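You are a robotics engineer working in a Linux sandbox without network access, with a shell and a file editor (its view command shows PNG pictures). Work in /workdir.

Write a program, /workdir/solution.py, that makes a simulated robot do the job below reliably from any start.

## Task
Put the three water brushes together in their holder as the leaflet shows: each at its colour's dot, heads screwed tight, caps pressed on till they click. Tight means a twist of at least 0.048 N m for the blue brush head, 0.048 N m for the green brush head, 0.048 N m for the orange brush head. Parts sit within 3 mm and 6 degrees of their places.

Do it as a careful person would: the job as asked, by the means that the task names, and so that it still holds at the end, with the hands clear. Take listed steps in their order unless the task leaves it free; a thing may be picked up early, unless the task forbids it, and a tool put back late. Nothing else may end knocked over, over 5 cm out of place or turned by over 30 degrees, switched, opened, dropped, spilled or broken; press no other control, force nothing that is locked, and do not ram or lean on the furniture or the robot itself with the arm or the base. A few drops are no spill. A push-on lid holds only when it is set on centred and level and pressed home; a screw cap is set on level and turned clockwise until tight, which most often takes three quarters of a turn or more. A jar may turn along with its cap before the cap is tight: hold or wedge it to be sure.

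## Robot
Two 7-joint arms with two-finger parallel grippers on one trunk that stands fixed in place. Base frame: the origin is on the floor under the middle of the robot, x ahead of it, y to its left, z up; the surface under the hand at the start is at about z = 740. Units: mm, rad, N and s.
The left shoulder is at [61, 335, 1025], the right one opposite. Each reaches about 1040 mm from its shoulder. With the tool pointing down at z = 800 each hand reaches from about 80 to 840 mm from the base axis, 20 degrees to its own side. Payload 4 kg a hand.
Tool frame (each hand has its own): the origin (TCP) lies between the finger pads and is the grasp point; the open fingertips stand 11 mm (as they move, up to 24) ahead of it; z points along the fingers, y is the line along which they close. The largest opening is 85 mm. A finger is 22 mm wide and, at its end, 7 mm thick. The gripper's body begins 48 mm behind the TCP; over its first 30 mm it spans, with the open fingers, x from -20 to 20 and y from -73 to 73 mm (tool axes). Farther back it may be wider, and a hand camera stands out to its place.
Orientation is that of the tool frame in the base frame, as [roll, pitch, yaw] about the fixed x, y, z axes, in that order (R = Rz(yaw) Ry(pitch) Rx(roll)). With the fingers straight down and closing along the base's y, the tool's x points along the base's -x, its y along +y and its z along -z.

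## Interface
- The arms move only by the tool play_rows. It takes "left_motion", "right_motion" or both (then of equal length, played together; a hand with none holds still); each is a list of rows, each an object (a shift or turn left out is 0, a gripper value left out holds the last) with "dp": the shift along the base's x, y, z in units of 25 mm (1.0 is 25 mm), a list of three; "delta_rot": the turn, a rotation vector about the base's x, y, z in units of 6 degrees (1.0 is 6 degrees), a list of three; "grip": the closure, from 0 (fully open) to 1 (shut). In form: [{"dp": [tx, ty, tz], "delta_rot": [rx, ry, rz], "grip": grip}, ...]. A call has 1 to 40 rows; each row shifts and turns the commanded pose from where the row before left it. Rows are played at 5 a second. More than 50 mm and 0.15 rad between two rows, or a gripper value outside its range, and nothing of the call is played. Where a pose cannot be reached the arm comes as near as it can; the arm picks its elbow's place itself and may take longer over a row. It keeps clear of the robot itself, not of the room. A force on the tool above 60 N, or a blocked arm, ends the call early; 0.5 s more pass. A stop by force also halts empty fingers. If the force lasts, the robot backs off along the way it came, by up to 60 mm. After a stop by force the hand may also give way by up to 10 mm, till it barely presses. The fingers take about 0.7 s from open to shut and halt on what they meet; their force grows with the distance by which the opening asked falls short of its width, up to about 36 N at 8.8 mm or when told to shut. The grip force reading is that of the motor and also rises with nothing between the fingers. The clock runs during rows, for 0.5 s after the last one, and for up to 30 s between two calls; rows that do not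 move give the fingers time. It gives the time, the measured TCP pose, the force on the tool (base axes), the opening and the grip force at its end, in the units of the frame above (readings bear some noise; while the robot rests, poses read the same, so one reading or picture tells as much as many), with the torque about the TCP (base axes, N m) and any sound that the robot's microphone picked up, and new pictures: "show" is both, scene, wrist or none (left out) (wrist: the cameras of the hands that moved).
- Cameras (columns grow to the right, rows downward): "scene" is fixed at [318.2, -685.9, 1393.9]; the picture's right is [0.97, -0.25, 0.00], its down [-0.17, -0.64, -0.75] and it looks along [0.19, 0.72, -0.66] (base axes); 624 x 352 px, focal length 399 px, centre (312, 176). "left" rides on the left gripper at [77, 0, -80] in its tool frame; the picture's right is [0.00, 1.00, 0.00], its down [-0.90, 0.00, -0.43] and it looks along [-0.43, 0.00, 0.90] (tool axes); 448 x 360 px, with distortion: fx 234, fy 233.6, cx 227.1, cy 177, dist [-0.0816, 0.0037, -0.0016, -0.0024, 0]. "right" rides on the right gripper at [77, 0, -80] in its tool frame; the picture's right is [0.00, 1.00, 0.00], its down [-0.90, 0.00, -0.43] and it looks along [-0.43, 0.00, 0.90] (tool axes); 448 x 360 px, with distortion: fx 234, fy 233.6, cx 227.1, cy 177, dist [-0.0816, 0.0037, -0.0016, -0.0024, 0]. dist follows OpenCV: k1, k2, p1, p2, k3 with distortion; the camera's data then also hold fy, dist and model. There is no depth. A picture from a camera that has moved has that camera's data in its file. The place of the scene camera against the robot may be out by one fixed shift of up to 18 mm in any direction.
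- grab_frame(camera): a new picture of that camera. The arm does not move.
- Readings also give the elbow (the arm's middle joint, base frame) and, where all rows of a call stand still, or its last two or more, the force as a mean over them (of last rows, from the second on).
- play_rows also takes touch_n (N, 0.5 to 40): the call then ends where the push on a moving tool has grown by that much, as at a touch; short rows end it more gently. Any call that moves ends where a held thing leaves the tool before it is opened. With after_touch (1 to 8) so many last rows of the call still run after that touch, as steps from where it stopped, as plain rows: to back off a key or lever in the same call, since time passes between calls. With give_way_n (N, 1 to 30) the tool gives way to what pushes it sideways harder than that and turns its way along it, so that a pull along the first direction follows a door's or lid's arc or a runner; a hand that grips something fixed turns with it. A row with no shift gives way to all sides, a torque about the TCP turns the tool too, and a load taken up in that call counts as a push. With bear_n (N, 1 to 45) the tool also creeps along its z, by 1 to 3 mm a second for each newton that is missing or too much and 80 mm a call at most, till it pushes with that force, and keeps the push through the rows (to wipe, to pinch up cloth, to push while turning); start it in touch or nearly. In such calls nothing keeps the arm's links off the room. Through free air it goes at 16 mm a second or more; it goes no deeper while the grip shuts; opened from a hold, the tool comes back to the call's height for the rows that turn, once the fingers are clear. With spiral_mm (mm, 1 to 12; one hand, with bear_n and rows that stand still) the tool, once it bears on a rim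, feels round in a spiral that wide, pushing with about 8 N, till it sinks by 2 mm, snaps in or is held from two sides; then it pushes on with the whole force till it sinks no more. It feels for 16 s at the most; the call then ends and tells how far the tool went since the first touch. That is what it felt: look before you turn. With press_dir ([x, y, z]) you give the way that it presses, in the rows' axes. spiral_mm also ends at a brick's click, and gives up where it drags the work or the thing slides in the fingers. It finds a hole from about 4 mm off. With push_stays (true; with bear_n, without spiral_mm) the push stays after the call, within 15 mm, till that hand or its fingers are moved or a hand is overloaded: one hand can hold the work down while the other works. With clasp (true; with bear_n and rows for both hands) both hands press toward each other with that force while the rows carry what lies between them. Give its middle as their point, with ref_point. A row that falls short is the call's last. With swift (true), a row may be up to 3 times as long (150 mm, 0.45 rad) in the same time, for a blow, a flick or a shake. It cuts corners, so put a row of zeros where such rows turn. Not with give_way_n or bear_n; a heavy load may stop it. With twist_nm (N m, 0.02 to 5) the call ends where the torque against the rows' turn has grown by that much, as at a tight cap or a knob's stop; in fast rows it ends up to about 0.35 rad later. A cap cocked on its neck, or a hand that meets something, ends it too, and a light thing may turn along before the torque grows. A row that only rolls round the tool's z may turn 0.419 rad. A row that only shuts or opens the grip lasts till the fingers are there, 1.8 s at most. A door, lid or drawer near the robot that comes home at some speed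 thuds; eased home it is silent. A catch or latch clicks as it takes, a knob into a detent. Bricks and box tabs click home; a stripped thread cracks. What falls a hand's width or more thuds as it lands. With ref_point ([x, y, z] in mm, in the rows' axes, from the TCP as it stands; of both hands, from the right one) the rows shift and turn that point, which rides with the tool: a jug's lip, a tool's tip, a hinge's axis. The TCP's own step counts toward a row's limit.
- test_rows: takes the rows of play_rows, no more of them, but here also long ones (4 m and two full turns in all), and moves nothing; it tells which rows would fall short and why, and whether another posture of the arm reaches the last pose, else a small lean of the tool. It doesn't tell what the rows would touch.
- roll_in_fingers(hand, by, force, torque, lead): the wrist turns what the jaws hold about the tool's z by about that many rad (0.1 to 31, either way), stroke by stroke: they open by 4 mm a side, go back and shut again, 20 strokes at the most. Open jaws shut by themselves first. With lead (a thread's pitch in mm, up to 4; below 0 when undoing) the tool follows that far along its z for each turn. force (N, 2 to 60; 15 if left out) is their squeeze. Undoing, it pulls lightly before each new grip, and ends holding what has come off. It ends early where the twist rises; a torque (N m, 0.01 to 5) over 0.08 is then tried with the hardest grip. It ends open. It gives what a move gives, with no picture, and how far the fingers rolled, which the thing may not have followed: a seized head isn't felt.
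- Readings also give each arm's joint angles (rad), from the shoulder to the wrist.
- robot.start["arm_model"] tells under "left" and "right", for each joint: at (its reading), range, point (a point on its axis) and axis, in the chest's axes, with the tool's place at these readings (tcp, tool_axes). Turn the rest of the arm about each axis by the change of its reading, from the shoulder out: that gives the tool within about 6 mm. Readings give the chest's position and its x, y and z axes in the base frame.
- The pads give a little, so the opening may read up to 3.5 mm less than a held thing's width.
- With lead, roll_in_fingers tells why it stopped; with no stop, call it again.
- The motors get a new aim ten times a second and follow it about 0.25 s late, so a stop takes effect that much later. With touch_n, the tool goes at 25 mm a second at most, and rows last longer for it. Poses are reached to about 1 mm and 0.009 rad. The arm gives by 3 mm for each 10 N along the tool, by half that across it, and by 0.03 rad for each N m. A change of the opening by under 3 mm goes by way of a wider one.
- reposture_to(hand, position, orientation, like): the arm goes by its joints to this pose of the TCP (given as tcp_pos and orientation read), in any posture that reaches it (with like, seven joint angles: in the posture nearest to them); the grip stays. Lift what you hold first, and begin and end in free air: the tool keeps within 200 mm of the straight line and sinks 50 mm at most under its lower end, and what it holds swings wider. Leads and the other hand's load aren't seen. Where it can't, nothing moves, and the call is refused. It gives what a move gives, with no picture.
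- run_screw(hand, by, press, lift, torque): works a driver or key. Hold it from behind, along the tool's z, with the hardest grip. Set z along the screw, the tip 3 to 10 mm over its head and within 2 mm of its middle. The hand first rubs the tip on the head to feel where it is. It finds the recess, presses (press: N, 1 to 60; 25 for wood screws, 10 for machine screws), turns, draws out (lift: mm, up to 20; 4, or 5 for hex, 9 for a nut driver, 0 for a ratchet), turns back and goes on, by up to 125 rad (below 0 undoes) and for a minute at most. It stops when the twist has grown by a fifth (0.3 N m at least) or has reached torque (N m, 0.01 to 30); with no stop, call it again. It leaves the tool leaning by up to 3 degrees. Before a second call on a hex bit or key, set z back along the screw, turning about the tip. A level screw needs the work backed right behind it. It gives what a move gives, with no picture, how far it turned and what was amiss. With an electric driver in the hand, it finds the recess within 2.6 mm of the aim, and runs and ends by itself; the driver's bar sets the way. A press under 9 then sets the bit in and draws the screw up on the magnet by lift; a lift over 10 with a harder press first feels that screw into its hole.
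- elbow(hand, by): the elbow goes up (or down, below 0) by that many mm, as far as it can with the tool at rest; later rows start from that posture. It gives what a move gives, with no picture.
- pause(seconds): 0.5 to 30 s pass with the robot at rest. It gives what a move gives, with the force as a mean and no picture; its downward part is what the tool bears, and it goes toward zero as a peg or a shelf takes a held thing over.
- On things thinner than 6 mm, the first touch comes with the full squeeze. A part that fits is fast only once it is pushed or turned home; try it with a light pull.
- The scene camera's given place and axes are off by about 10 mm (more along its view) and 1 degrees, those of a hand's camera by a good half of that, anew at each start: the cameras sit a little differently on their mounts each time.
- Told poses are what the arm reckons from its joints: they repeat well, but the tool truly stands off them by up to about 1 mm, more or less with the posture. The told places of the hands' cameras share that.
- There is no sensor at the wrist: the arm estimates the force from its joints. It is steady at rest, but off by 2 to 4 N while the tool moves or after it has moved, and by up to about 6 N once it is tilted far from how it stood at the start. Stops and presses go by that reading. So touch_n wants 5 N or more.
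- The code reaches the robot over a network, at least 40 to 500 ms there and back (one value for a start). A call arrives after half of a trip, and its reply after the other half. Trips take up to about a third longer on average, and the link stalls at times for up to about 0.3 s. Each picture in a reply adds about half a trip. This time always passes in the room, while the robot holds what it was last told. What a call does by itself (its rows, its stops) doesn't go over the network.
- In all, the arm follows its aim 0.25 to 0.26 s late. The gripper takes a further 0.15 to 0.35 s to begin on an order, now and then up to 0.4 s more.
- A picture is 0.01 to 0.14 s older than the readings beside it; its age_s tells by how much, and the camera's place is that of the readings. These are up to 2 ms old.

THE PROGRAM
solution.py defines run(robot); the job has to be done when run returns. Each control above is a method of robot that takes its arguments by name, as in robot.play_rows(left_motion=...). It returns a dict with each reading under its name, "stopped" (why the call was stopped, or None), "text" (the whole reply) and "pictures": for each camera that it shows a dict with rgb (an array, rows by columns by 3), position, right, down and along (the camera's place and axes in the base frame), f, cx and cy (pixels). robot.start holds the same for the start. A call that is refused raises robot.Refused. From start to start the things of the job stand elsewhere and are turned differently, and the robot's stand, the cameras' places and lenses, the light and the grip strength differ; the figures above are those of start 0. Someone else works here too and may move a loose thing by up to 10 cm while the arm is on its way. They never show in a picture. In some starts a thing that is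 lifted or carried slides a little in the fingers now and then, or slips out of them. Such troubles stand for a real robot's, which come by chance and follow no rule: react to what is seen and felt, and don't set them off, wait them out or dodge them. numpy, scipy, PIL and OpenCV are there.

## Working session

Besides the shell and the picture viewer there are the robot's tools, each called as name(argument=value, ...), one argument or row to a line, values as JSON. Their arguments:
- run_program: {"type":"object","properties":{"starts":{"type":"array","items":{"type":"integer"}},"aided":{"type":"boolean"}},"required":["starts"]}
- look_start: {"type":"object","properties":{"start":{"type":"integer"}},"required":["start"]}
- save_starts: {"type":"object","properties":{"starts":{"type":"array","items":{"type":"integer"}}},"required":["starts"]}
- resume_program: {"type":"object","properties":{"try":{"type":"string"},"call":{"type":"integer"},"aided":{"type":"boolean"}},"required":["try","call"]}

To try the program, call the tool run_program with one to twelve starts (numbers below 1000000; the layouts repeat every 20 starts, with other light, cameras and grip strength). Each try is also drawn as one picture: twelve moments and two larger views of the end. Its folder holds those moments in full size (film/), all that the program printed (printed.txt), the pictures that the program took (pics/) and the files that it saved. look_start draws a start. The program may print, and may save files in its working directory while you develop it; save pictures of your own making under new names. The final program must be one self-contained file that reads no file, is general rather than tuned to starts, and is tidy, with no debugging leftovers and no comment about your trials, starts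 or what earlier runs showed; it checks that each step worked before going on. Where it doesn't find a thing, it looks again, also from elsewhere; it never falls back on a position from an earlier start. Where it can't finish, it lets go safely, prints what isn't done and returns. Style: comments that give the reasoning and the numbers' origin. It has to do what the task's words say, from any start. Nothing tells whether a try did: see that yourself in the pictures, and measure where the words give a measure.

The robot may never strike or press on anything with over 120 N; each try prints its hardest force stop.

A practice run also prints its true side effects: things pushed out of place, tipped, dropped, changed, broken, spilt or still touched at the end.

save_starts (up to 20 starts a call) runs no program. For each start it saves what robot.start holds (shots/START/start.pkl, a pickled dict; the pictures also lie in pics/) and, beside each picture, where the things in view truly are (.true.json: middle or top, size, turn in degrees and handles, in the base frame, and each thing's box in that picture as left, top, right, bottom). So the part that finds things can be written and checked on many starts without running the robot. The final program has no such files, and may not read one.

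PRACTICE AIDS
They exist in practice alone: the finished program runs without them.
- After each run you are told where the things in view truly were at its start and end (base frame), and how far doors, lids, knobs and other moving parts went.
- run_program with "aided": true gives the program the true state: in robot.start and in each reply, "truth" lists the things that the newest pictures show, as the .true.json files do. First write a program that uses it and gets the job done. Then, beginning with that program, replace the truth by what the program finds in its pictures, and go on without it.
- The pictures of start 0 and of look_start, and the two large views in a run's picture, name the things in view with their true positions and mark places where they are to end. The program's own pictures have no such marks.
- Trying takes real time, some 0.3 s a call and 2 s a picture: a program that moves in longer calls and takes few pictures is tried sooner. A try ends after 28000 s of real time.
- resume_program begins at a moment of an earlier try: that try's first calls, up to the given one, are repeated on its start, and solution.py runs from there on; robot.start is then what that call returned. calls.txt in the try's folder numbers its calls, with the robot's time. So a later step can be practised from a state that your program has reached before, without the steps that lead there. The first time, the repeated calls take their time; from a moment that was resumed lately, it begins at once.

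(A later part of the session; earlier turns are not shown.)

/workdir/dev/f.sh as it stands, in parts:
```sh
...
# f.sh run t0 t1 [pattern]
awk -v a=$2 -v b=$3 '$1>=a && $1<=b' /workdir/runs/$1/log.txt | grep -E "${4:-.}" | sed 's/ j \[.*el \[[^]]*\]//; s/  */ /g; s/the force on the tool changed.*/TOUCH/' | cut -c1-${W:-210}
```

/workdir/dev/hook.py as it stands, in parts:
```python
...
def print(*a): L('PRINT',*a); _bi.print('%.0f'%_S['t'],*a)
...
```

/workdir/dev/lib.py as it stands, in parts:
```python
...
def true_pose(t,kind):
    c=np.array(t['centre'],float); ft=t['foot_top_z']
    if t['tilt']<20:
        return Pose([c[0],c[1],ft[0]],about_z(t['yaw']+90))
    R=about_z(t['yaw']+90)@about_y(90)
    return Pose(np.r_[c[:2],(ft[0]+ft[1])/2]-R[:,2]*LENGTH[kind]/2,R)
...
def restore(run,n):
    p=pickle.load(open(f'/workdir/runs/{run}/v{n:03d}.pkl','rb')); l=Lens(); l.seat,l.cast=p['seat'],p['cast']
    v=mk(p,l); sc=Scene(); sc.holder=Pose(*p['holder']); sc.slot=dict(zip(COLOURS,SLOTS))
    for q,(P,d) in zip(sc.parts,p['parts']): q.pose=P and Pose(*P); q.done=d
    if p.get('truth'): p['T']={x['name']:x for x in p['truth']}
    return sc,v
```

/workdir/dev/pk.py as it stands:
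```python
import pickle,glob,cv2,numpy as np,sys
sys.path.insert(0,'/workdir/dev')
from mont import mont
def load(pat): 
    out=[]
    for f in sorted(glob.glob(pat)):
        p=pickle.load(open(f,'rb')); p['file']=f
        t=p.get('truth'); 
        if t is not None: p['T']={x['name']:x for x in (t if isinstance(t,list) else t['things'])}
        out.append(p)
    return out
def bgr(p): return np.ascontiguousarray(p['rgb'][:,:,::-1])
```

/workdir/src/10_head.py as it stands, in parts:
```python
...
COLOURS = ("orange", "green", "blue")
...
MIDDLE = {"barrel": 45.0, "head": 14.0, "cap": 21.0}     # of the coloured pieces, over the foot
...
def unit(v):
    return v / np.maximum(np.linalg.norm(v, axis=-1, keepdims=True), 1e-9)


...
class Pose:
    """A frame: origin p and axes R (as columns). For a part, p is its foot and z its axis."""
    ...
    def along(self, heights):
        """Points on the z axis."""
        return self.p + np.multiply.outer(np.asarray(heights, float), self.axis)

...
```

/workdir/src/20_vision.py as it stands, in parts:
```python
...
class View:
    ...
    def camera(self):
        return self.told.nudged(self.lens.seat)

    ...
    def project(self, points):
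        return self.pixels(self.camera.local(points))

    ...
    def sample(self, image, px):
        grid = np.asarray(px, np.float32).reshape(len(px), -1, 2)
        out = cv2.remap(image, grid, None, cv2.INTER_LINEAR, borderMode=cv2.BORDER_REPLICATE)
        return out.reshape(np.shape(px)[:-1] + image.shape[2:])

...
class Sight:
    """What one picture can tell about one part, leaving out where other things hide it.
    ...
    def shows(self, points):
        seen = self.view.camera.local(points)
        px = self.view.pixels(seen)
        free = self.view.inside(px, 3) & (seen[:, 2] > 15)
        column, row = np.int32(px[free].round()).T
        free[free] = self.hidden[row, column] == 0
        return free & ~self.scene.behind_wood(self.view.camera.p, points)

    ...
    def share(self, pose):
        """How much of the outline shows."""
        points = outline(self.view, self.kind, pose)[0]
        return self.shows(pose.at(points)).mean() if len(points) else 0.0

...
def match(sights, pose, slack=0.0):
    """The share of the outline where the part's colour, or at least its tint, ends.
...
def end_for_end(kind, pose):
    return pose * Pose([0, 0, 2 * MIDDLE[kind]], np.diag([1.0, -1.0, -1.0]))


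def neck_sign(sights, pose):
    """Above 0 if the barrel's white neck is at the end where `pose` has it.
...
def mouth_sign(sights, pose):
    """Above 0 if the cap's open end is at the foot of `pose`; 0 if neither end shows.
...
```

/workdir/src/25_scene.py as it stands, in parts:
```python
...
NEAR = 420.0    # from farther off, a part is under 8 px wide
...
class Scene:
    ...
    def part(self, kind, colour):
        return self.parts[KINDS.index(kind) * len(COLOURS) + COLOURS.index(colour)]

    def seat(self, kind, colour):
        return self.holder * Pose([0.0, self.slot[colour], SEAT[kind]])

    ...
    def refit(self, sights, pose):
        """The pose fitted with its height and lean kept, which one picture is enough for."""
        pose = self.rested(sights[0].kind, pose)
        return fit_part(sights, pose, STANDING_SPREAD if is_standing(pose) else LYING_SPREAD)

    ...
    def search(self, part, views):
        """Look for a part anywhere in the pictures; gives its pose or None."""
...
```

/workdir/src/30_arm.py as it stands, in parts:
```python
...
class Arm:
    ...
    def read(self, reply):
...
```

```bash
cd /workdir; cat src/20_vision.py
```

```text
# ---------------------------------------------------------------------------- pictures

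WOOD_CHROMA = np.array([0.08, -0.14])   # log(R/G), log(B/G) of the board under white light
DARK_FLOOR = 4.0                        # grey levels added, so that noise in black has no hue


def ramp(x, low, high):
    return np.clip((x - low) / (high - low), 0.0, 1.0)


class Lens:
    """What is learnt about one camera: its true seat on its mount, and its colour cast."""

    def __init__(self):
        self.seat = np.zeros(6)
        self.cast = np.zeros(2)


class View:
    """One picture with its camera, and for each part colour a map (0..1) of where it shows."""

    def __init__(self, picture, lens, tool, opening):
        self.lens, self.tool, self.opening = lens, tool, opening
        self.rgb = np.asarray(picture["rgb"], np.float32)
        axes = np.array([picture[k] for k in ("right", "down", "along")], float).T
        self.told = Pose(picture["position"], Rotation.from_matrix(axes).as_matrix())
        self.focal = np.array([picture["f"], picture.get("fy", picture["f"])], float)
        self.centre = np.array([picture["cx"], picture["cy"]], float)
        self.dist = np.array(picture.get("dist", np.zeros(5)), float)
        self.size = np.array(self.rgb.shape[1::-1])
        self.paint()

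    def paint(self):
        log = np.log(cv2.GaussianBlur(self.rgb, (0, 0), 0.7) + DARK_FLOOR)
        r = log[..., 0] - log[..., 1] - float(self.lens.cast[0])
        b = log[..., 2] - log[..., 1] - float(self.lens.cast[1])
        self.red, self.blue, self.light = r, b, log.mean(axis=2)
        # In (r, b) the plastics lie near: green (-0.7, -0.5), blue (-0.5, 0.55), orange
        # (0.6, -0.9); gloss draws them toward (0, 0). The brown holder has the hue of orange
        # but is darker and paler, so the darker a pixel, the purer it must be to count.
        brown = np.interp(log[..., 0], [3.0, 4.0, 5.0, 5.4], [1.55, 1.05, 0.85, 0.6])
        self.maps = {
            "green": ramp(-r, 0.08, 0.36) * ramp(-b, -0.1, 0.05),
            "blue": ramp(b - r, 0.15, 0.55) * ramp(b + 0.4 * r, 0.0, 0.12),
            "orange": ramp(r - b - brown, -0.18, 0.18) * ramp(r, 0.12, 0.25),
        }
        # Blur carries orange some pixels into the dark wood, so it ends where it is half as bright.
        bright = cv2.dilate(self.rgb[..., 0] * self.maps["orange"], np.ones((7, 7), np.uint8))
        self.maps["orange"] *= ramp(self.rgb[..., 0] / (bright + 1.0), 0.35, 0.6)
        # Where glare or a mirrored board pales a part, it is still tinted more than its ground.
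        self.tints = {"green": -1.2 * r - 0.3 * b, "blue": b - r, "orange": 0.7 * (r - b)}

    @property
    def camera(self):
        return self.told.nudged(self.lens.seat)

    def pixels(self, seen):
        """Pixels of points given in the camera's own frame (OpenCV's lens model)."""
        xy = seen[..., :2] / np.maximum(seen[..., 2:], 1.0)
        xy = xy / np.maximum(1.0, np.linalg.norm(xy, axis=-1, keepdims=True) / 1.9)
        x, y = xy[..., 0], xy[..., 1]
        k1, k2, p1, p2, k3 = self.dist
        rr = x * x + y * y
        radial = 1 + rr * (k1 + rr * (k2 + rr * k3))
        u = x * radial + 2 * p1 * x * y + p2 * (rr + 2 * x * x)
        v = y * radial + 2 * p2 * x * y + p1 * (rr + 2 * y * y)
        return np.stack([u, v], axis=-1) * self.focal + self.centre

    def project(self, points):
        return self.pixels(self.camera.local(points))

    def rays(self, px):
        px = np.asarray(px, float)
        seen = np.concatenate([(px - self.centre) / self.focal, np.ones(px.shape[:-1] + (1,))], -1)
        for _ in range(12):
            seen[..., :2] += (px - self.pixels(seen)) / self.focal
        return seen @ self.camera.R.T

    def on_level(self, px, z):
        """Where the pixels' rays meet the level z."""
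        origin, rays = self.camera.p, self.rays(px)
        return origin + rays * ((z - origin[2]) / np.minimum(rays[..., 2:], -0.02))

    def inside(self, px, margin=0.0):
        return np.all((px >= margin) & (px <= self.size - 1 - margin), axis=-1)

    def sample(self, image, px):
        grid = np.asarray(px, np.float32).reshape(len(px), -1, 2)
        out = cv2.remap(image, grid, None, cv2.INTER_LINEAR, borderMode=cv2.BORDER_REPLICATE)
        return out.reshape(np.shape(px)[:-1] + image.shape[2:])

    def blobs(self, colour, least):
        count, labels, stats, _ = cv2.connectedComponentsWithStats(
            (self.maps[colour] > 0.5).astype(np.uint8))
        return [np.argwhere(labels == i)[:, ::-1].astype(float)
                for i in range(1, count) if stats[i, cv2.CC_STAT_AREA] >= least]

    def edges(self, image, px, normals, reach, least):
        """Along each outward normal, the place where `image` steps down by `least` or more.

        The step is found in `image`; its place is then refined to a part of a pixel by seeing
        how the colours on its two sides mix.
        """
        t = np.arange(-reach - 2.0, reach + 2.01, 0.5)
        profile = self.sample(image, px[:, None] + t[:, None] * normals[:, None])
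        step = (profile[:, :-8] + profile[:, 2:-6] - profile[:, 6:-2] - profile[:, 8:]) / 2
        t = t[4:-4]
        best = np.argmax(step * (1 - 0.4 * np.abs(t) / reach), axis=1)
        good = step[np.arange(len(px)), best] > least
        offset, t = t[best], np.arange(-2.5, 2.51, 0.5)
        for _ in range(2):
            rgb = self.sample(self.rgb, px[:, None] + (offset[:, None] + t)[..., None] * normals[:, None])
            outer = rgb[:, -2:].mean(axis=1, keepdims=True)
            span = rgb[:, :2].mean(axis=1, keepdims=True) - outer
            share = ((rgb[:, 2:-2] - outer) * span).sum(-1) / ((span * span).sum(-1) + 1.0)
            offset = offset + 0.5 * np.clip(share, 0.0, 1.0).sum(axis=1) - 1.75
        found = px + offset[:, None] * normals
        return found, good & self.inside(found, 3.0)


def learn_cast(view, holder):
    """Take the camera's colour cast from the bare board round the holder."""
    spots = [(x, y, -HOLDER_HIGH) for x in (-150, -120, -90, -60, 60, 90, 120) for y in range(-140, 141, 10)]
    px = view.project(holder.at(spots))
    px = px[view.inside(px)]
    light, top = view.sample(view.light, px), view.sample(view.rgb, px).max(axis=1)
    px = px[(light > np.median(light) - 0.3) & (top < 245)]       # neither fingers nor burnt out
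    if len(px) > 10:
        chroma = np.array([np.median(view.sample(m, px)) for m in (view.red, view.blue)])
        view.lens.cast = np.clip(view.lens.cast + chroma - WOOD_CHROMA, -0.25, 0.25)
        view.paint()


def settle(residuals, start, spread, scale=0.5):
    """Robust least squares; `spread` is how far each unknown is expected to be from zero.

    Neighbouring edge points err alike, so each is counted as being good to 1.5 px only.
    """
    spread = np.asarray(spread, float)

    def cost(x):
        miss = residuals(x * spread)
        miss = np.sign(miss) * scale * np.sqrt(np.log1p((miss / scale) ** 2))     # Cauchy's loss
        return np.concatenate([miss / 1.5, x])
    return least_squares(cost, np.asarray(start, float) / spread, max_nfev=12).x * spread


# ---------------------------------------------------------------------------- the holder

RING_POINTS = 24
RING = np.array([about_z(a)[:, 0] for a in np.arange(0, 360, 360 / RING_POINTS)])


def holder_guesses(view, top_z):
    """Poses (with each colour's slot) that the blue and the green dot in the picture allow."""
    def dots(colour):
        spots = [view.on_level(blob, top_z) for blob in view.blobs(colour, 4)]
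        return [s.mean(axis=0) for s in spots if np.ptp(s, axis=0).max() < 4 * DOT_R]

    for blue, green, order in itertools.product(dots("blue"), dots("green"), itertools.permutations(SLOTS)):
        slot = dict(zip(COLOURS, order))
        apart = slot["blue"] - slot["green"]
        if abs(np.linalg.norm(blue - green) / abs(apart) - 1) < 0.2:
            rot = about_z(heading((blue - green) / apart) - 90)
            pose = Pose((blue + green) / 2 - rot @ [DOT_X, (slot["blue"] + slot["green"]) / 2, 0], rot)
            if view.sample(view.red, view.project(pose.at([(DOT_X, slot["orange"], 0)])))[0] > 0.15:
                yield pose, slot


def spot_holder(view, top_z, filled=()):
    """The holder's pose, slots and edge points in a picture, or None.

    The leaflet shows dots too, so a guess counts only if the dots and holes all have their
    edges where the holder's measures put them.
    """
    best, best_share = None, 0.5
    for guess, slot in holder_guesses(view, top_z):
        pose, evidence, shares = fit_holder(view, guess, slot, filled, (5, 5, 10, 0.015, 0.015, 0.05))
        share = np.sort(shares)[:2 + 2 * len(filled)].mean()
        if share > best_share:
            best, best_share = (pose, slot, evidence), share
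    return best


def holder_edges(view, holder, slot, filled, reach):
    """Points on the dots, the empty holes and the top's rim, and where the picture has them.

    Each point also gets a number: 0 to 2 for the dots, 3 to 5 for the holes, 6 for the rim.
    """
    def sides(half, middle, count):
        for i, sign in itertools.product((0, 1), (-1, 1)):
            out = sign * np.eye(3)[i]
            along = np.linspace(-0.7, 0.7, count)[:, None] * half[1 - i] * np.eye(3)[1 - i]
            yield middle + out * half[i] + along, np.tile(out, (count, 1))

    groups = []
    for i, (colour, y) in enumerate(slot.items()):
        image = view.light + view.red if colour == "orange" else view.maps[colour]
        groups.append((i, image, [DOT_X, y, 0] + DOT_R * RING, RING))
        if colour not in filled:
            groups += [(3 + i, -view.light, *side)
                       for side in sides(HOLE_HALF, np.array([0, y, 0]), RING_POINTS // 4)]
    eye = holder.local(view.camera.p)
    for points, out in sides(HOLDER_HALF, np.zeros(3), 20):
        if (eye - points[0]) @ out[0] < -5:          # only a far rim stands against the board
            groups.append((6, -view.light, points, out))
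    found = []
    for number, image, points, out in groups:
        px = view.project(holder.at(points))
        tangent = view.project(holder.at(points + 0.1 * np.cross(UP, out))) - px
        normals = unit(tangent[:, ::-1] * [1, -1])
        normals *= np.sign(((view.project(holder.at(points + 0.1 * out)) - px) * normals).sum(1))[:, None]
        edge, good = view.edges(image, px, normals, reach, 0.22)
        found.append((points[good], normals[good], edge[good], np.full(good.sum(), number)))
    return [np.concatenate(column) for column in zip(*found)]


def fit_holder(view, holder, slot, filled=(), spread=(3, 3, 0.3, 0.001, 0.001, 0.03)):
    """Refine the holder's pose in one view.

    Gives the pose, the edge points that agree with it, and their share on each dot and hole.
    """
    step, camera = np.zeros(6), view.camera
    for reach in (6, 3, 2):
        points, normals, edge, number = holder_edges(view, holder.nudged(step), slot, filled, reach)

        def miss(x):
            return ((view.pixels(camera.local(holder.nudged(x).at(points))) - edge) * normals).sum(1)
        step = settle(miss, step, spread, scale=reach / 4)
    agree = np.abs(miss(step)) < 1.0
    shares = np.bincount(number[agree], minlength=7)[:6] / RING_POINTS
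    return holder.nudged(step), (points[agree], normals[agree], edge[agree]), shares


def calibrate(views, evidence, holder):
    """Find the camera's seat and the holder's pose from views with the wrist turned about.

    The description puts a hand's camera about 6 mm and 0.6 degrees off its given place. Each
    view also gets a small shift of its own, since the arm stands up to 1 mm off what it tells.
    """
    lens = views[0].lens

    def miss(x):
        pose = holder.nudged(np.r_[x[6:9], 0, 0, x[9]])
        return np.concatenate([
            ((view.pixels(view.told.nudged(x[:6]).local(pose.at(points) + shift)) - edge) * normals).sum(1)
            for view, (points, normals, edge), shift in zip(views, evidence, x[10:].reshape(-1, 3))])
    spread = np.r_[[5.0] * 3, [0.012] * 3, [20.0] * 3, 0.1, [0.25] * 3 * len(views)]
    x = np.r_[lens.seat, np.zeros(len(spread) - 6)]
    for scale in (30.0, 0.5):
        x = settle(miss, x, spread, scale)
    lens.seat = x[:6]
    return holder.nudged(np.r_[x[6:9], 0, 0, x[9]]), float(np.abs(x[10:]).max())


# ---------------------------------------------------------------------------- the parts

def piece_points(kind):
    """The corners of each convex piece. A barrel is 13 x 16 in section, flat along its x."""
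    a = np.radians(np.arange(0, 360, 11.25))
    circle = np.stack([np.cos(a), np.sin(a)], axis=1)
    flattened = np.sign(circle) * np.abs(circle) ** 0.8 * [13 / 16, 1]
    return [np.vstack([np.c_[r * (flattened if (kind, i) == ("barrel", 0) else circle), np.full(len(a), z)]
                       for z, r in rings]) for i, rings in enumerate(SHAPE[kind])]


PIECES = {kind: piece_points(kind) for kind in KINDS}


class Part:
    def __init__(self, kind, colour):
        self.kind, self.colour, self.name = kind, colour, f"{colour} {kind}"
        self.pose = None         # None while its place is not known
        self.last_seen = None
        self.done = False

    def lose(self):
        if self.pose is not None:
            self.last_seen = self.pose.p
        self.pose, self.done = None, False


def outline(view, kind, pose):
    """Points (in the part's frame) on the rim of its coloured image, their pixels and normals."""
    seen_as = view.camera.inverse() * pose
    hulls = []
    for corners in PIECES[kind]:
        seen = seen_as.at(corners)
        if seen[:, 2].min() < 15:
            return np.zeros((0, 3)), np.zeros((0, 2)), np.zeros((0, 2))
        flat = seen[:, :2] / seen[:, 2:] * view.focal          # before the lens bends lines
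        order = cv2.convexHull(flat.astype(np.float32), returnPoints=False).ravel()
        side = np.roll(flat[order], -1, axis=0) - flat[order]
        hulls.append((corners[order], flat[order], unit(side[:, ::-1] * [1, -1]), side))
    # Seen from the tip's side, the white piece stands before the coloured ones and bounds them too.
    white_leads = seen_as.inverse().p[2] > SHAPE[kind][-1][0][0]
    found = []
    for i, (corners, flat, normals, side) in enumerate(hulls[:COLOURED[kind] + white_leads]):
        ends = np.r_[0, np.cumsum(np.linalg.norm(side, axis=1))]
        s = np.linspace(0, ends[-1], int(np.clip(ends[-1] / 2, 12, 200)), endpoint=False)
        j = np.searchsorted(ends, s, side="right") - 1
        share = ((s - ends[j]) / np.maximum(ends[j + 1] - ends[j], 1e-9))[:, None]
        at = flat[j] + share * side[j]
        beyond = np.full(len(s), np.inf)                       # px outside the nearest other piece
        for _, other, other_normals, _ in hulls[:i] + hulls[i + 1:]:
            beyond = np.minimum(beyond, ((at[:, None] - other) * other_normals).sum(-1).max(axis=1))
        outward = 1.0 if i < COLOURED[kind] else -1.0
        shows = outward * beyond > 1.0
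        points = corners[j] + share * (np.roll(corners, -1, axis=0)[j] - corners[j])
        found.append((points[shows], outward * normals[j][shows]))
    points, normals = (np.vstack(column) for column in zip(*found))
    return points, view.pixels(seen_as.at(points)), normals


class Sight:
    """What one picture can tell about one part, leaving out where other things hide it.

    Nothing but the fingers comes before a held part, yet its own colour behind it hides its rim.
    """

    def __init__(self, scene, view, part, held=False):
        self.scene, self.view, self.kind = scene, view, part.kind
        self.map, self.tint = view.maps[part.colour], view.tints[part.colour]
        self.hidden = np.zeros(self.map.shape, np.uint8)
        shapes = list(view.tool.at(box_corners(gripper_boxes(view.opening)[:8])))
        for other in scene.parts:
            if other is not part and other.pose is not None and (other.colour == part.colour or not held):
                shapes += [other.pose.at(corners) for corners in PIECES[other.kind]]
        shapes.append(scene.holder.at([DOT_X, scene.slot[part.colour], 0.0] + (DOT_R + 1.0) * RING))
        for corners in shapes:
            seen = view.camera.local(corners)
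            if seen[:, 2].min() > 15:
                cv2.fillConvexPoly(self.hidden, cv2.convexHull(np.int32(view.pixels(seen).round())), 1)
        self.hidden = cv2.dilate(self.hidden, np.ones((3, 3), np.uint8))

    def taken_for(self, kind):
        other = copy.copy(self)
        other.kind = kind
        return other

    def shows(self, points):
        seen = self.view.camera.local(points)
        px = self.view.pixels(seen)
        free = self.view.inside(px, 3) & (seen[:, 2] > 15)
        column, row = np.int32(px[free].round()).T
        free[free] = self.hidden[row, column] == 0
        return free & ~self.scene.behind_wood(self.view.camera.p, points)

    def rim(self, pose):
        points, px, normals = outline(self.view, self.kind, pose)
        keep = self.shows(pose.at(points))
        return points[keep], px[keep], normals[keep]

    def share(self, pose):
        """How much of the outline shows."""
        points = outline(self.view, self.kind, pose)[0]
        return self.shows(pose.at(points)).mean() if len(points) else 0.0

    def has(self, pose):
        """Whether the part's colour is where `pose` puts it; None if that place does not show."""
        points = pose.along(np.linspace(0.4, 1.6, 7) * MIDDLE[self.kind])
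        points = points[self.shows(points)]
        if len(points) < 5:
            return None
        return bool(self.view.sample(self.map, self.view.project(points)).mean() > 0.2)

    def foot_offset(self, pose):
        """How far along its axis the part's foot shows beyond where `pose` puts it.

        Gives None if that place is hidden, and infinity if there is no foot within about 6 mm.
        """
        _, px, normals = self.rim(pose)
        foot, further = self.view.project(pose.along([0.0, -1.0]))
        at_foot, per_mm = normals @ unit(further - foot) > 0.8, np.linalg.norm(further - foot)
        if at_foot.sum() < 3 or per_mm < 0.4:
            return None
        px, normals = px[at_foot], normals[at_foot]
        edge, good = self.view.edges(self.map, px, normals, np.ceil(6 * per_mm), 0.25)
        return np.median(((edge - px) * normals).sum(1)[good]) / per_mm if good.mean() > 0.5 else np.inf


def match(sights, pose, slack=0.0):
    """The share of the outline where the part's colour, or at least its tint, ends.

    Five points that count for nothing keep a glimpse from scoring as well as a full view. Colour
    where a head has its white bristles, as on a cap, halves the score.
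    """
    total, count = 0.0, 5
    for sight in sights:
        view, (_, px, normals) = sight.view, sight.rim(pose)
        if len(px):
            inner, outer = (view.sample(sight.tint, px + out * normals) for out in (-1 - slack, 2 + slack))
            within, beyond = (view.sample(sight.map, px + out * normals) for out in (-1 - slack, 1.5 + slack))
            score = (np.maximum(ramp(inner - outer, 0.03, 0.15), within) * (1 - beyond)).sum()
            if sight.kind == "head":
                score *= 1 - 0.5 * view.sample(sight.map, view.project(pose.along([41.0, 43.0]))).min()
            total, count = total + score, count + len(px)
    return total / count


def fit_part(sights, pose, spread, reaches=(7, 3, 2)):
    """Refine a part's pose on its outline; `spread` is per shift and turn in its own frame.

    Blur and shading make a part look a little fatter or thinner, which is fitted along.
    """
    pivot = np.array([0, 0, MIDDLE[sights[0].kind]])
    x = np.zeros(7)
    for reach in reaches:
        evidence = []
        for sight in sights:
            points, px, normals = sight.rim(pose.nudged(x[:6], pivot))
            if len(points):
                edge, good = sight.view.edges(sight.map, px, normals, reach, 0.3)
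                evidence.append((sight.view, points[good], normals[good], edge[good]))
        if sum(len(e[1]) for e in evidence) < 8:
            break

        def miss(x):
            moved = pose.nudged(x[:6], pivot)
            return np.concatenate([((view.project(moved.at(points)) - edge) * normals).sum(1) + x[6]
                                   for view, points, normals, edge in evidence])
        x = settle(miss, x, np.r_[spread, 0.3], scale=reach / 4)
    return pose.nudged(x[:6], pivot)


def end_for_end(kind, pose):
    return pose * Pose([0, 0, 2 * MIDDLE[kind]], np.diag([1.0, -1.0, -1.0]))


def neck_sign(sights, pose):
    """Above 0 if the barrel's white neck is at the end where `pose` has it.

    White is bluer and brighter than the wood or the table beside it.
    """
    votes = 0.0
    for sight, sign in itertools.product(sights, (1, -1)):
        end = pose if sign > 0 else end_for_end("barrel", pose)
        neck = end.along([94.0, 96.0])
        aside = 9.0 * unit(np.cross(end.axis, neck[0] - sight.view.camera.p))
        points = np.vstack([neck, neck + aside, neck - aside])
        if sight.shows(points).all():
            view, px = sight.view, sight.view.project(points)
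            white = 3 * view.sample(view.blue - view.red, px) + view.sample(view.light, px)
            white -= 3 * np.abs(view.sample(view.blue, px)).clip(0.2)
            votes += sign * np.clip(white[:2].mean() - white[2:].mean(), 0.0, 0.5)
    return votes


def mouth_sign(sights, pose):
    """Above 0 if the cap's open end is at the foot of `pose`; 0 if neither end shows.

    The mouth is over three times as dark as the cap's side; the closed end is not.
    """
    darkness = {}
    for sight, sign in itertools.product(sights, (1, -1)):
        end = pose if sign > 0 else end_for_end("cap", pose)
        points, view = end.along([0.0, 14.0, 21.0, 28.0]), sight.view
        if angle_between(-end.axis, view.camera.p - end.p) < 68 and sight.shows(points).all():
            light = view.sample(view.light, view.project(points))
            darkness.setdefault(sign, []).append(np.median(light[1:]) - light[0])
    return sum(sign * (np.median(values) - 1.0) for sign, values in darkness.items())
```

View /workdir/pics/a.png

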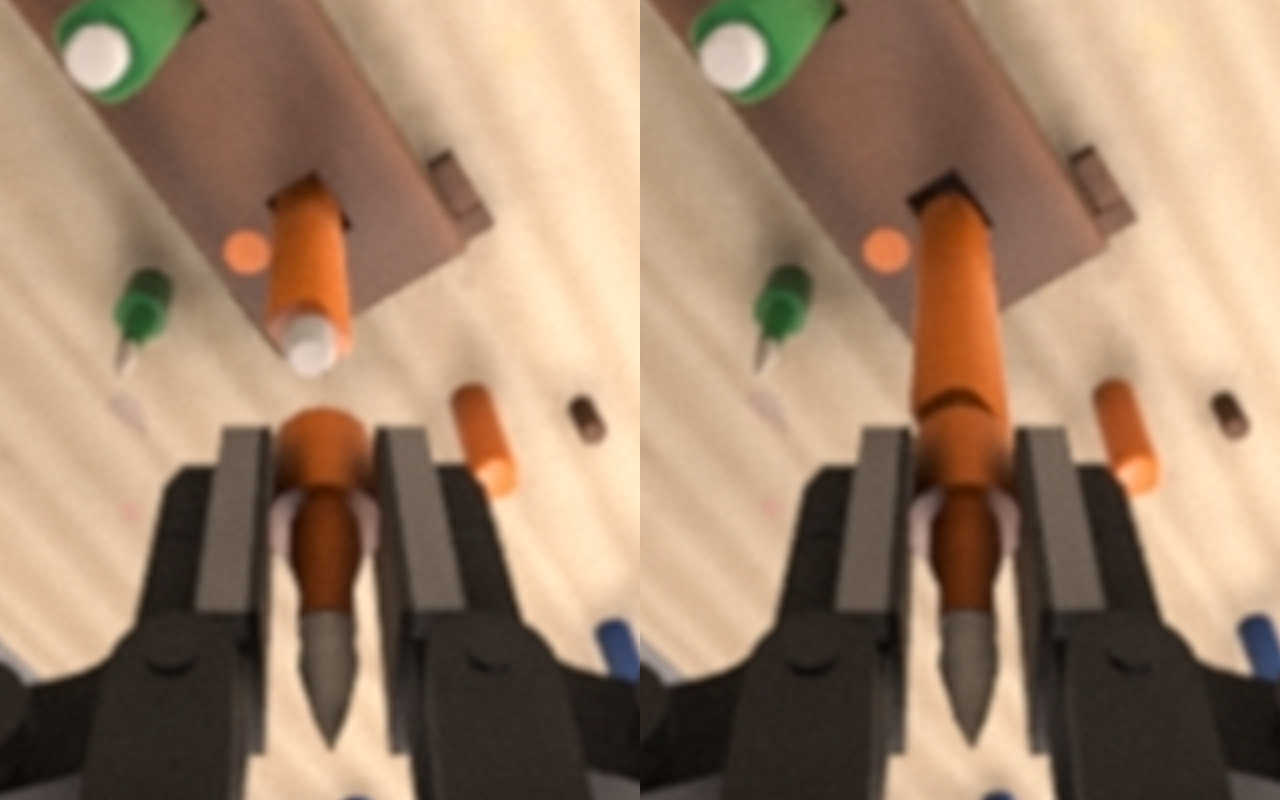

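```bash
cd /workdir; grep -n "PRINT" runs/012_start37/log.txt | head -3;  awk '$1>=60 && $1<=135' runs/012_start37/log.txt | grep -vE "SEARCH" | sed 's/  */ /g; s/the force on the tool changed.*/TOUCH/' | cut -c1-200 | grep -A22 "mount left" | head -40
```

```text
164: 150.8  PRINT Trying again: the orange barrel does not go onto its seat.
290: 260.8  PRINT Trying again: the orange barrel does not go onto its seat.
415: 369.8  PRINT Trying again: the orange barrel does not go onto its seat.
```

View /workdir/runs/012_start37/film.png

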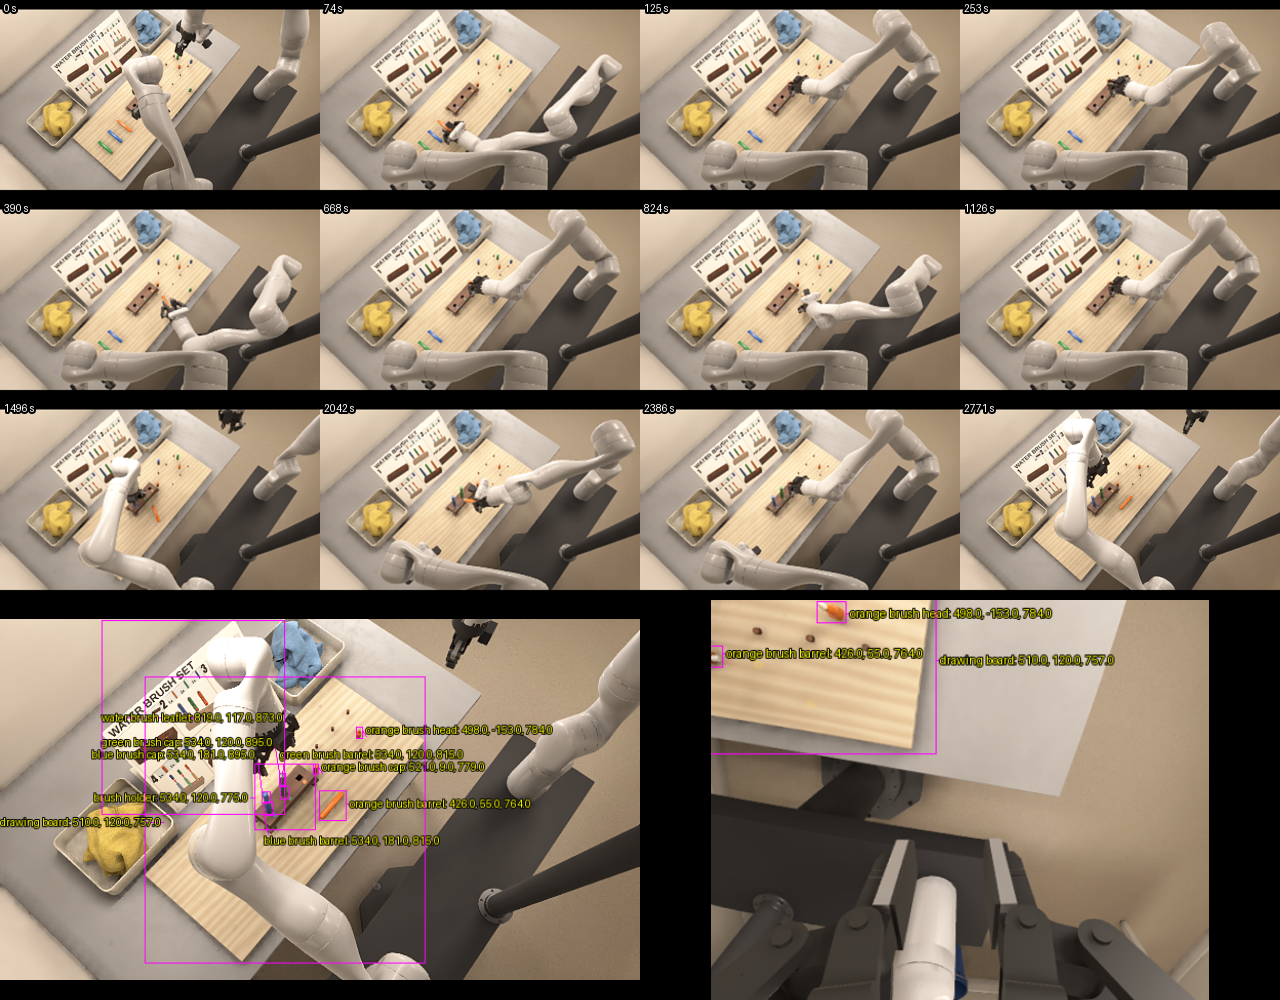

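```bash
cd /workdir; sed -n 78,125p runs/012_start37/log.txt | grep -vE "SEARCH" | sed 's/  */ /g; s/the force on the tool changed.*/TOUCH/' | cut -c1-200
```

```text
 89.5 feel right [514.7 60.4 827.6 -0.1 -40. ] 
 90.9 . r [513.9 60.5 872.7 -0.1 -40.3] w 16.0 F [1.0, 2.0, 0.8] j [43, 41, -22, 101, 80, 47, 61] el [267, -146, 1342] stopped in row 3 (right hand): TOUCH
 92.1 . r [514. 60.8 872.6 -0.1 -40.4] w 16.0 F [0.1, 2.3, 1.1] j [43, 42, -21, 101, 80, 48, 61] el [267, -145, 1341] stopped in row 3 (right hand): TOUCH
 92.1 FELT orange barrel foot over seat 35.7 
 93.2 . r [514.4 60.6 892.2 -0. -40.2] w 16.0 F [1.6, 0.7, -0.8] j [42, 40, -23, 100, 76, 49, 65] el [262, -155, 1350]
 93.2 LOOK 18 load orange barrel ([534.1, 60.5, 871.5], 0, 0.4) true ([536.0, 60.0, 861.0], 90.0, 177, 811.0)
 93.2 FOOT -0.43
 93.2 SEAT orange barrel [534.6 60.3 766.3] nominal [533.7 59.8 766.8] true ([536.0, 60.0, 861.0], 90.0, 177, 811.0)
 93.2 feel right [516.6 60.4 867.6 -0.1 -40. ] {'pace': 5.0}
 95.5 . r [516.3 59.8 872.7 0. -39.9] w 16.0 F [0.5, 1.2, 1.0] j [42, 41, -22, 100, 79, 47, 62] el [268, -148, 1342] stopped in row 6 (right hand): TOUCH
 96.8 . r [516.3 60.1 872.7 -0. -39.9] w 16.0 F [-0.3, 0.6, 1.7] j [42, 41, -22, 100, 79, 47, 62] el [268, -147, 1342] stopped in row 3 (right hand): TOUCH
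 96.8 FELT orange barrel foot over seat 35.6 
 97.8 . r [516.4 60.1 872.7 -0. -39.9] w 16.0 F [-0.1, 0.5, 1.0] j [42, 41, -22, 100, 79, 47, 62] el [268, -147, 1342]
 97.8 feel right [516.6 60.4 827.6 -0.1 -40. ] 
 99.2 . r [516.2 60.4 873. -0.1 -40.1] w 16.0 F [-1.2, -0.1, 1.5] j [43, 41, -21, 100, 79, 47, 62] el [268, -146, 1341] stopped in row 3 (right hand): TOUCH
 100.5 . r [516.1 60.6 872.9 -0.1 -40.3] w 16.0 F [-0.6, 0.2, 1.4] j [43, 42, -21, 100, 79, 47, 61] el [267, -145, 1341] stopped in row 3 (right hand): TOUCH
 100.5 FELT orange barrel foot over seat 36.0 
 101.5 . r [516.5 60.4 892.4 -0.2 -39.9] w 16.0 F [-0.1, 1.0, -0.2] j [42, 40, -23, 99, 76, 49, 66] el [263, -156, 1350]
 101.5 LOOK 19 load orange barrel ([536.1, 60.3, 871.6], 0, 0.3) true ([538.0, 59.0, 861.0], 90.0, 177, 811.0)
 101.5 FOOT 0.2
 101.5 SEAT orange barrel [534.1 60.4 766.3] nominal [533.7 59.8 766.8] true ([538.0, 59.0, 861.0], 90.0, 177, 811.0)
 101.5 feel right [512.9 60.4 867.6 -0.1 -40. ] {'pace': 5.0}
 104.0 . r [513.3 60.8 867.5 -0.1 -40.3] w 16.0 F [-0.9, 1.9, -0.8] j [43, 42, -21, 101, 80, 47, 60] el [267, -142, 1339]
 104.0 FELT orange barrel foot over seat 30.6 
 105.0 . r [512.5 59.8 867.8 -0.1 -40.3] w 16.0 F [-0.5, 2.0, -0.5] j [43, 42, -21, 101, 80, 47, 60] el [266, -142, 1340]
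 106.1 . r [513.5 60.7 867.5 -0.2 -39.9] w 16.0 F [-0.3, 0.2, -0.6] j [43, 42, -21, 100, 79, 47, 61] el [268, -143, 1339]
 107.2 . r [512.7 60.2 867.8 -0.1 -40. ] w 16.0 F [-0.3, 0.7, -0.5] j [43, 42, -21, 101, 80, 47, 60] el [267, -144, 1340]
 107.2 feel right [512.9 60.4 827.6 -0.1 -40. ] 
 109.8 . r [512.8 60.9 847.2 -0.1 -39.9] w 16.0 F [-0.9, 1.0, 1.1] j [44, 44, -20, 101, 82, 46, 58] el [273, -132, 1329] stopped in row 10 (right hand): TOUCH
 111.1 . r [512.5 60.9 847.2 -0.1 -39.9] w 16.0 F [-1.4, 0.7, 0.6] j [44, 44, -20, 101, 82, 46, 58] el [273, -132, 1329] stopped in row 3 (right hand): TOUCH
 111.1 FELT orange barrel foot over seat 10.1 
 112.6 . r [512.7 59.8 892.4 -0.1 -40. ] w 16.0 F [0.3, 2.8, -1.2] j [42, 39, -22, 100, 76, 48, 65] el [259, -157, 1352]
 112.6 LOOK 20 load orange barrel ([532.3, 59.9, 871.6], 0, 0.5) true ([534.0, 59.0, 861.0], 90.0, 178, 811.0)
 112.6 FOOT 0.85
 112.6 SEAT orange barrel [534. 59.7 766.2] nominal [533.7 59.8 766.8] true ([534.0, 59.0, 861.0], 90.0, 178, 811.0)
 112.6 feel right [514.3 61.3 867.5 -0.1 -40. ] {'pace': 5.0}
 115.0 . r [514.5 61.1 867. -0.1 -39.9] w 16.0 F [0.0, 1.3, 1.7] j [43, 42, -21, 100, 79, 47, 62] el [268, -142, 1339]
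 115.0 FELT orange barrel foot over seat 29.9 
 115.0 feel right [514.3 61.3 827.5 -0.1 -40. ] 
 116.5 . r [514.4 61.4 863.8 -0.2 -40.1] w 16.0 F [-0.5, 3.2, 1.6] j [44, 42, -20, 100, 80, 47, 61] el [268, -139, 1337] stopped in row 4 (right hand): TOUCH
 117.8 . r [514.5 61.6 863.9 0.3 -39.8] w 16.0 F [0.6, 2.5, 0.1] j [43, 42, -21, 101, 80, 46, 61] el [268, -142, 1338] stopped in row 3 (right hand): TOUCH
 117.8 FELT orange barrel foot over seat 26.8 
 119.1 . r [514.8 61.6 892.3 0.2 -39.8] w 16.0 F [-0.6, 2.1, -0.4] j [42, 39, -22, 99, 76, 48, 66] el [261, -156, 1351]
 119.1 LOOK 21 load orange barrel ([534.4, 61.8, 871.5], 0, 0.3) true ([536.0, 61.0, 861.0], 90.0, 178, 811.0)
 119.1 FOOT 0.55
 119.1 SEAT orange barrel [534.2 60. 766.1] nominal [533.7 59.8 766.8] true ([536.0, 61.0, 861.0], 90.0, 178, 811.0)
 119.1 feel right [514.6 58.5 867.4 -0.1 -40. ] {'pace': 5.0}
 121.5 . r [514.2 58. 867.4 -0.3 -40.1] w 16.0 F [-0.5, 2.1, 0.7] j [43, 42, -20, 101, 79, 47, 61] el [266, -142, 1340]
```

```bash
cd /workdir; sed -n 1,76p runs/012_start37/log.txt | grep -E "SEARCH.*barrel|LOOK|CONF|take|find" | sed 's/  */ /g' | cut -c1-200
cat > dev/t11.py <<'E'
exec(open('/workdir/dev/lib.py').read())
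ims=[]
for n in (6,7,15,16):
    sc,v=restore('012_start37',n)
    t=v.p['T'].get('orange brush barrel'); 
    if not t: continue
    P=true_pose(t,'barrel'); part=sc.part('barrel','orange')
    print(n,t,neck_sign([Sight(sc,v,part)],P))
    c=v.project(P.along([50.0]))[0]
    im=cv2.resize(cv2.getRectSubPix(np.ascontiguousarray(v.rgb[:,:,::-1]).astype(np.uint8),(200,200),tuple(c)),None,fx=2,fy=2,interpolation=cv2.INTER_CUBIC); ims.append(im)
cv2.imwrite('/workdir/pics/a.png',np.hstack(ims))
E
python3 dev/t11.py
```

```text
 5.5 LOOK 1
 8.8 LOOK 2
 13.3 LOOK 3
 18.0 LOOK 4
 22.8 LOOK 5
 22.8 find [orange barrel,green barrel,blue barrel] 
 25.9 LOOK 6
 27.8 LOOK 7
 27.8 SEARCH orange barrel [v6,v7] (array([504.7, 288.8, 763.1]), 90, '0.96') ([514.0, 290.0, 764.0], -90.0, 90, 758.0)
 27.8 SEARCH green barrel [v6,v7] (array([514.9, 428.9, 763.1]), 90, '0.96') ([514.0, 430.0, 764.0], -90.0, 90, 758.0)
 27.8 SEARCH blue barrel [v6,v7] (array([514.6, 358.7, 763.1]), 90, '0.97') ([514.0, 360.0, 764.0], -90.0, 90, 758.0)
 35.2 LOOK 8
 39.3 LOOK 9
 43.4 LOOK 10
 47.4 LOOK 11
 50.5 LOOK 12
 50.5 find [orange head,green head,blue head,orange cap,green cap,blue cap] 
 54.2 LOOK 13
 56.1 LOOK 14
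 56.1 take Plan(1.05 right [ 482.6 288.8 784.6 -179.5 50. ] 30.0 mount [514.4 59.9 837.1 -0.1 -40. ]) orange barrel 
 67.0 LOOK 15
 67.0 CONF orange barrel ([503.7, 290.0, 765.3], -180, 90.0) ([514.0, 290.0, 764.0], -90.0, 90, 758.0) m 0.95 r 0.00
 72.8 LOOK 16
 72.8 CONF orange barrel ([504.2, 289.8, 765.3], 180, 90.0) ([514.0, 290.0, 764.0], -90.0, 90, 758.0) m 0.96 r 0.00
 85.7 LOOK 17 load orange barrel ([532.5, 60.5, 871.6], 0, 0.4) true ([535.0, 60.0, 861.0], 89.0, 176, 811.0)
6 {'name': 'orange brush barrel', 'centre': [514.0, 290.0, 764.0], 'size': [16.0, 13.0, 99.0], 'yaw': -90.0, 'tilt': 90, 'foot_top_z': [758.0, 771.0]} 0.2989378
7 {'name': 'orange brush barrel', 'centre': [514.0, 290.0, 764.0], 'size': [16.0, 13.0, 99.0], 'yaw': -90.0, 'tilt': 90, 'foot_top_z': [758.0, 771.0]} 0.15518236
15 {'name': 'orange brush barrel', 'centre': [514.0, 290.0, 764.0], 'size': [16.0, 13.0, 99.0], 'yaw': -90.0, 'tilt': 90, 'foot_top_z': [758.0, 771.0]} 0.5
16 {'name': 'orange brush barrel', 'centre': [514.0, 290.0, 764.0], 'size': [16.0, 13.0, 99.0], 'yaw': -90.0, 'tilt': 90, 'foot_top_z': [758.0, 771.0]} 0.5
```

View /workdir/pics/a.png

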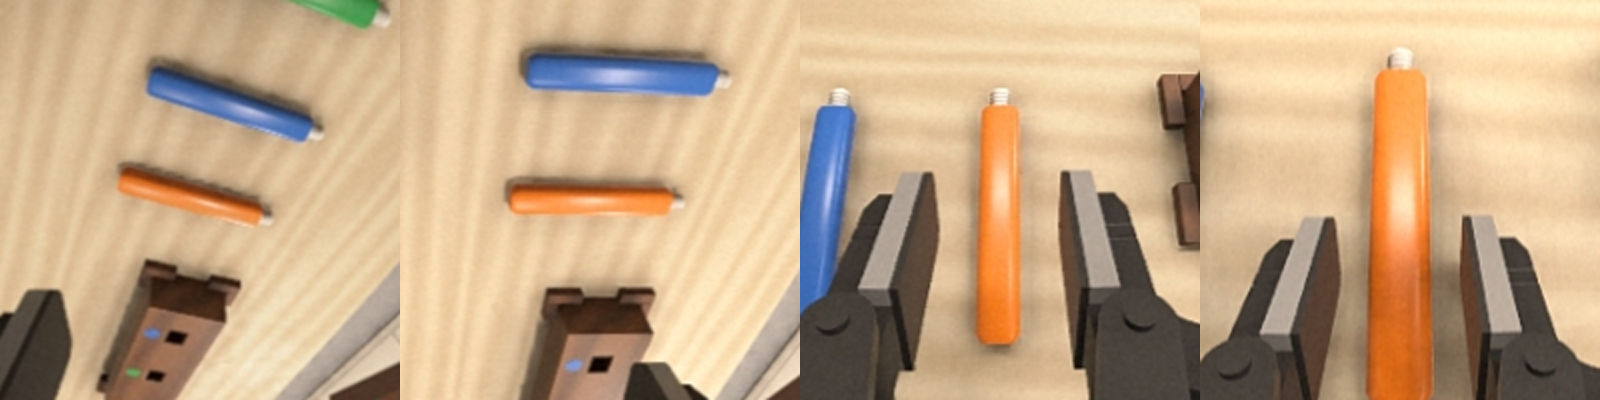

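```bash
cd /workdir; cat > dev/t11.py <<'E'
exec(open('/workdir/dev/lib.py').read())
vs=[restore('012_start37',n) for n in (6,7)]
sc=vs[0][0]; part=sc.part('barrel','orange')
ss=[Sight(sc,v,part) for _,v in vs]
P=sc.search(part,[v for _,v in vs]); print(P.p,P.axis)
for s in ss: print(neck_sign([s],P))
for sight, sign in itertools.product(ss, (1, -1)):
    pose=P
    end = pose if sign > 0 else end_for_end("barrel", pose)
    neck = end.along([94.0, 96.0])
    aside = 9.0 * unit(np.cross(end.axis, neck[0] - sight.view.camera.p))
    points = np.vstack([neck, neck + aside, neck - aside])
    view, px = sight.view, sight.view.project(points)
    print(sign,sight.shows(points), view.sample(view.rgb,px).round().tolist())
E
python3 dev/t11.py
```

```text
[554.21 289.24 763.07] [-1.   -0.01  0.  ]
0.0
0.0
1 [ True  True  True  True  True  True] [[195.0, 163.0, 128.0], [200.0, 169.0, 132.0], [216.0, 183.0, 146.0], [210.0, 178.0, 139.0], [191.0, 161.0, 126.0], [202.0, 170.0, 134.0]]
-1 [ True  True  True  True  True  True] [[167.0, 136.0, 112.0], [177.0, 156.0, 136.0], [178.0, 154.0, 123.0], [180.0, 152.0, 119.0], [224.0, 193.0, 154.0], [223.0, 192.0, 153.0]]
1 [ True  True  True  True  True  True] [[203.0, 171.0, 134.0], [216.0, 182.0, 143.0], [230.0, 198.0, 159.0], [225.0, 192.0, 151.0], [210.0, 178.0, 141.0], [218.0, 182.0, 144.0]]
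-1 [ True  True  True  True  True  True] [[227.0, 167.0, 123.0], [211.0, 183.0, 158.0], [198.0, 169.0, 134.0], [206.0, 174.0, 138.0], [233.0, 198.0, 158.0], [235.0, 200.0, 159.0]]
```

```bash
cd /workdir; cat > dev/t12.py <<'E'
exec(open('/workdir/dev/lib.py').read())
import re
out=[]
for run in sorted(glob.glob('/workdir/runs/01[0-2]_*')):
    run=os.path.basename(run)
    for n in range(6,50):
        if not os.path.exists(f'/workdir/runs/{run}/v{n:03d}.pkl'): break
        try: sc,v=restore(run,n)
        except Exception as e: continue
        if not v.lens.seat.any() or 'T' not in v.p: continue
        for c in COLOURS:
            for kind in ('barrel','cap'):
                t=v.p['T'].get(f'{c} brush {kind}')
                if not t or t['foot_top_z'][0]>760 or (t['tilt']>20)!=(kind=='barrel'): continue
                P=true_pose(t,kind); part=sc.part(kind,c); d=np.linalg.norm(P.along(MIDDLE[kind])-v.camera.p)
                if d>(NEAR if kind=='barrel' else 250): continue
                s=Sight(sc,v,part)
                if s.share(P)<0.5: continue
                P=sc.refit([s],P)
                if match([s],P)<0.6: continue
                out.append((run,n,c,kind,d,P.p,P.R))
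pickle.dump(out,open('/workdir/dev/ends.pkl','wb')); print(len(out))
E
time python3 dev/t12.py
```

```text
661
real	0m40.892s
user	0m39.773s
sys	0m0.573s
```

```bash
cd /workdir; cat > dev/t13.py <<'E'
exec(open('/workdir/dev/lib.py').read())
def neck2(sights, pose):
    votes = 0.0
    for sight, sign in itertools.product(sights, (1, -1)):
        end = pose if sign > 0 else end_for_end("barrel", pose)
        neck = end.along([95.0, 96.5, 98.0])
        aside = unit(np.cross(end.axis, neck[0] - sight.view.camera.p))
        points = np.vstack([neck + mm * aside for mm in (-2.0, 0.0, 2.0, -10.0, 10.0)])
        if sight.shows(points).all():
            view, px = sight.view, sight.view.project(points)
            white = -5 * np.hypot(view.sample(view.red, px),view.sample(view.blue, px)) + K*view.sample(view.light, px)
            votes += sign * np.clip(np.sort(white[:9])[-3:].mean() - white[9:].mean(), 0.0, 0.5)
    return votes
res=[]
for run,n,c,kind,d,p,R in pickle.load(open('/workdir/dev/ends.pkl','rb')):
    sc,v=restore(run,n); s=Sight(sc,v,sc.part(kind,c)); P=Pose(p,R)
    if kind=='barrel':
        r=[neck_sign([s],P)]
        for K in (0,0.5,1): r.append(neck2([s],P))
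    else: r=[mouth_sign([s],P)]*4
    res.append((run,n,c,kind,d,r))
for kind in ('barrel','cap'):
  for c in COLOURS:
    for lo,hi in ((0,190),(190,500)):
        a=np.array([r[5] for r in res if r[3]==kind and r[2]==c and lo<r[4]<hi])
        if len(a): print(kind,c,lo,len(a),'min',a.min(0),'p10',np.percentile(a,10,axis=0),'med',np.median(a,0),'neg',(a<0).sum(0))
print([(r[0],r[1],r[2],round(r[4]),round(r[5][0],2)) for r in res if r[3]=='cap' and r[5][0]<0])
E
time python3 dev/t13.py
```

```text
barrel orange 0 40 min [ 0.   -0.03 -0.03 -0.03] p10 [ 0. -0. -0. -0.] med [0.5  0.47 0.47 0.48] neg [0 4 4 4]
barrel orange 190 53 min [0. 0. 0. 0.] p10 [0.27 0.46 0.46 0.46] med [0.47 0.49 0.5  0.5 ] neg [0 0 0 0]
barrel green 0 48 min [-0.23 -0.2  -0.23 -0.27] p10 [-0.19 -0.16 -0.19 -0.21] med [0.35 0.37 0.35 0.33] neg [11 14 14 14]
barrel green 190 71 min [-0.14 -0.14 -0.17 -0.2 ] p10 [-0.05 -0.06 -0.08 -0.11] med [0.48 0.44 0.43 0.41] neg [14 17 16 16]
barrel blue 0 73 min [-0.33 -0.19 -0.17 -0.16] p10 [-0.11 -0.05 -0.06 -0.08] med [ 0.   -0.02 -0.03 -0.03] neg [27 44 45 47]
barrel blue 190 85 min [-0.09 -0.13 -0.08 -0.11] p10 [-0.02 -0.04 -0.04 -0.06] med [0.45 0.45 0.44 0.44] neg [19 38 37 36]
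cap orange 0 74 min [0. 0. 0. 0.] p10 [0. 0. 0. 0.] med [1.5 1.5 1.5 1.5] neg [0 0 0 0]
cap orange 190 54 min [0. 0. 0. 0.] p10 [0. 0. 0. 0.] med [1.24 1.24 1.24 1.24] neg [0 0 0 0]
cap green 0 58 min [0. 0. 0. 0.] p10 [0.46 0.46 0.46 0.46] med [1.1 1.1 1.1 1.1] neg [0 0 0 0]
cap green 190 23 min [0. 0. 0. 0.] p10 [0.97 0.97 0.97 0.97] med [1.43 1.43 1.43 1.43] neg [0 0 0 0]
cap blue 0 49 min [0. 0. 0. 0.] p10 [0. 0. 0. 0.] med [0.94 0.94 0.94 0.94] neg [0 0 0 0]
cap blue 190 33 min [0. 0. 0. 0.] p10 [0. 0. 0. 0.] med [1.28 1.28 1.28 1.28] neg [0 0 0 0]
[]
real	0m10.388s
user	0m10.215s
sys	0m0.364s
```

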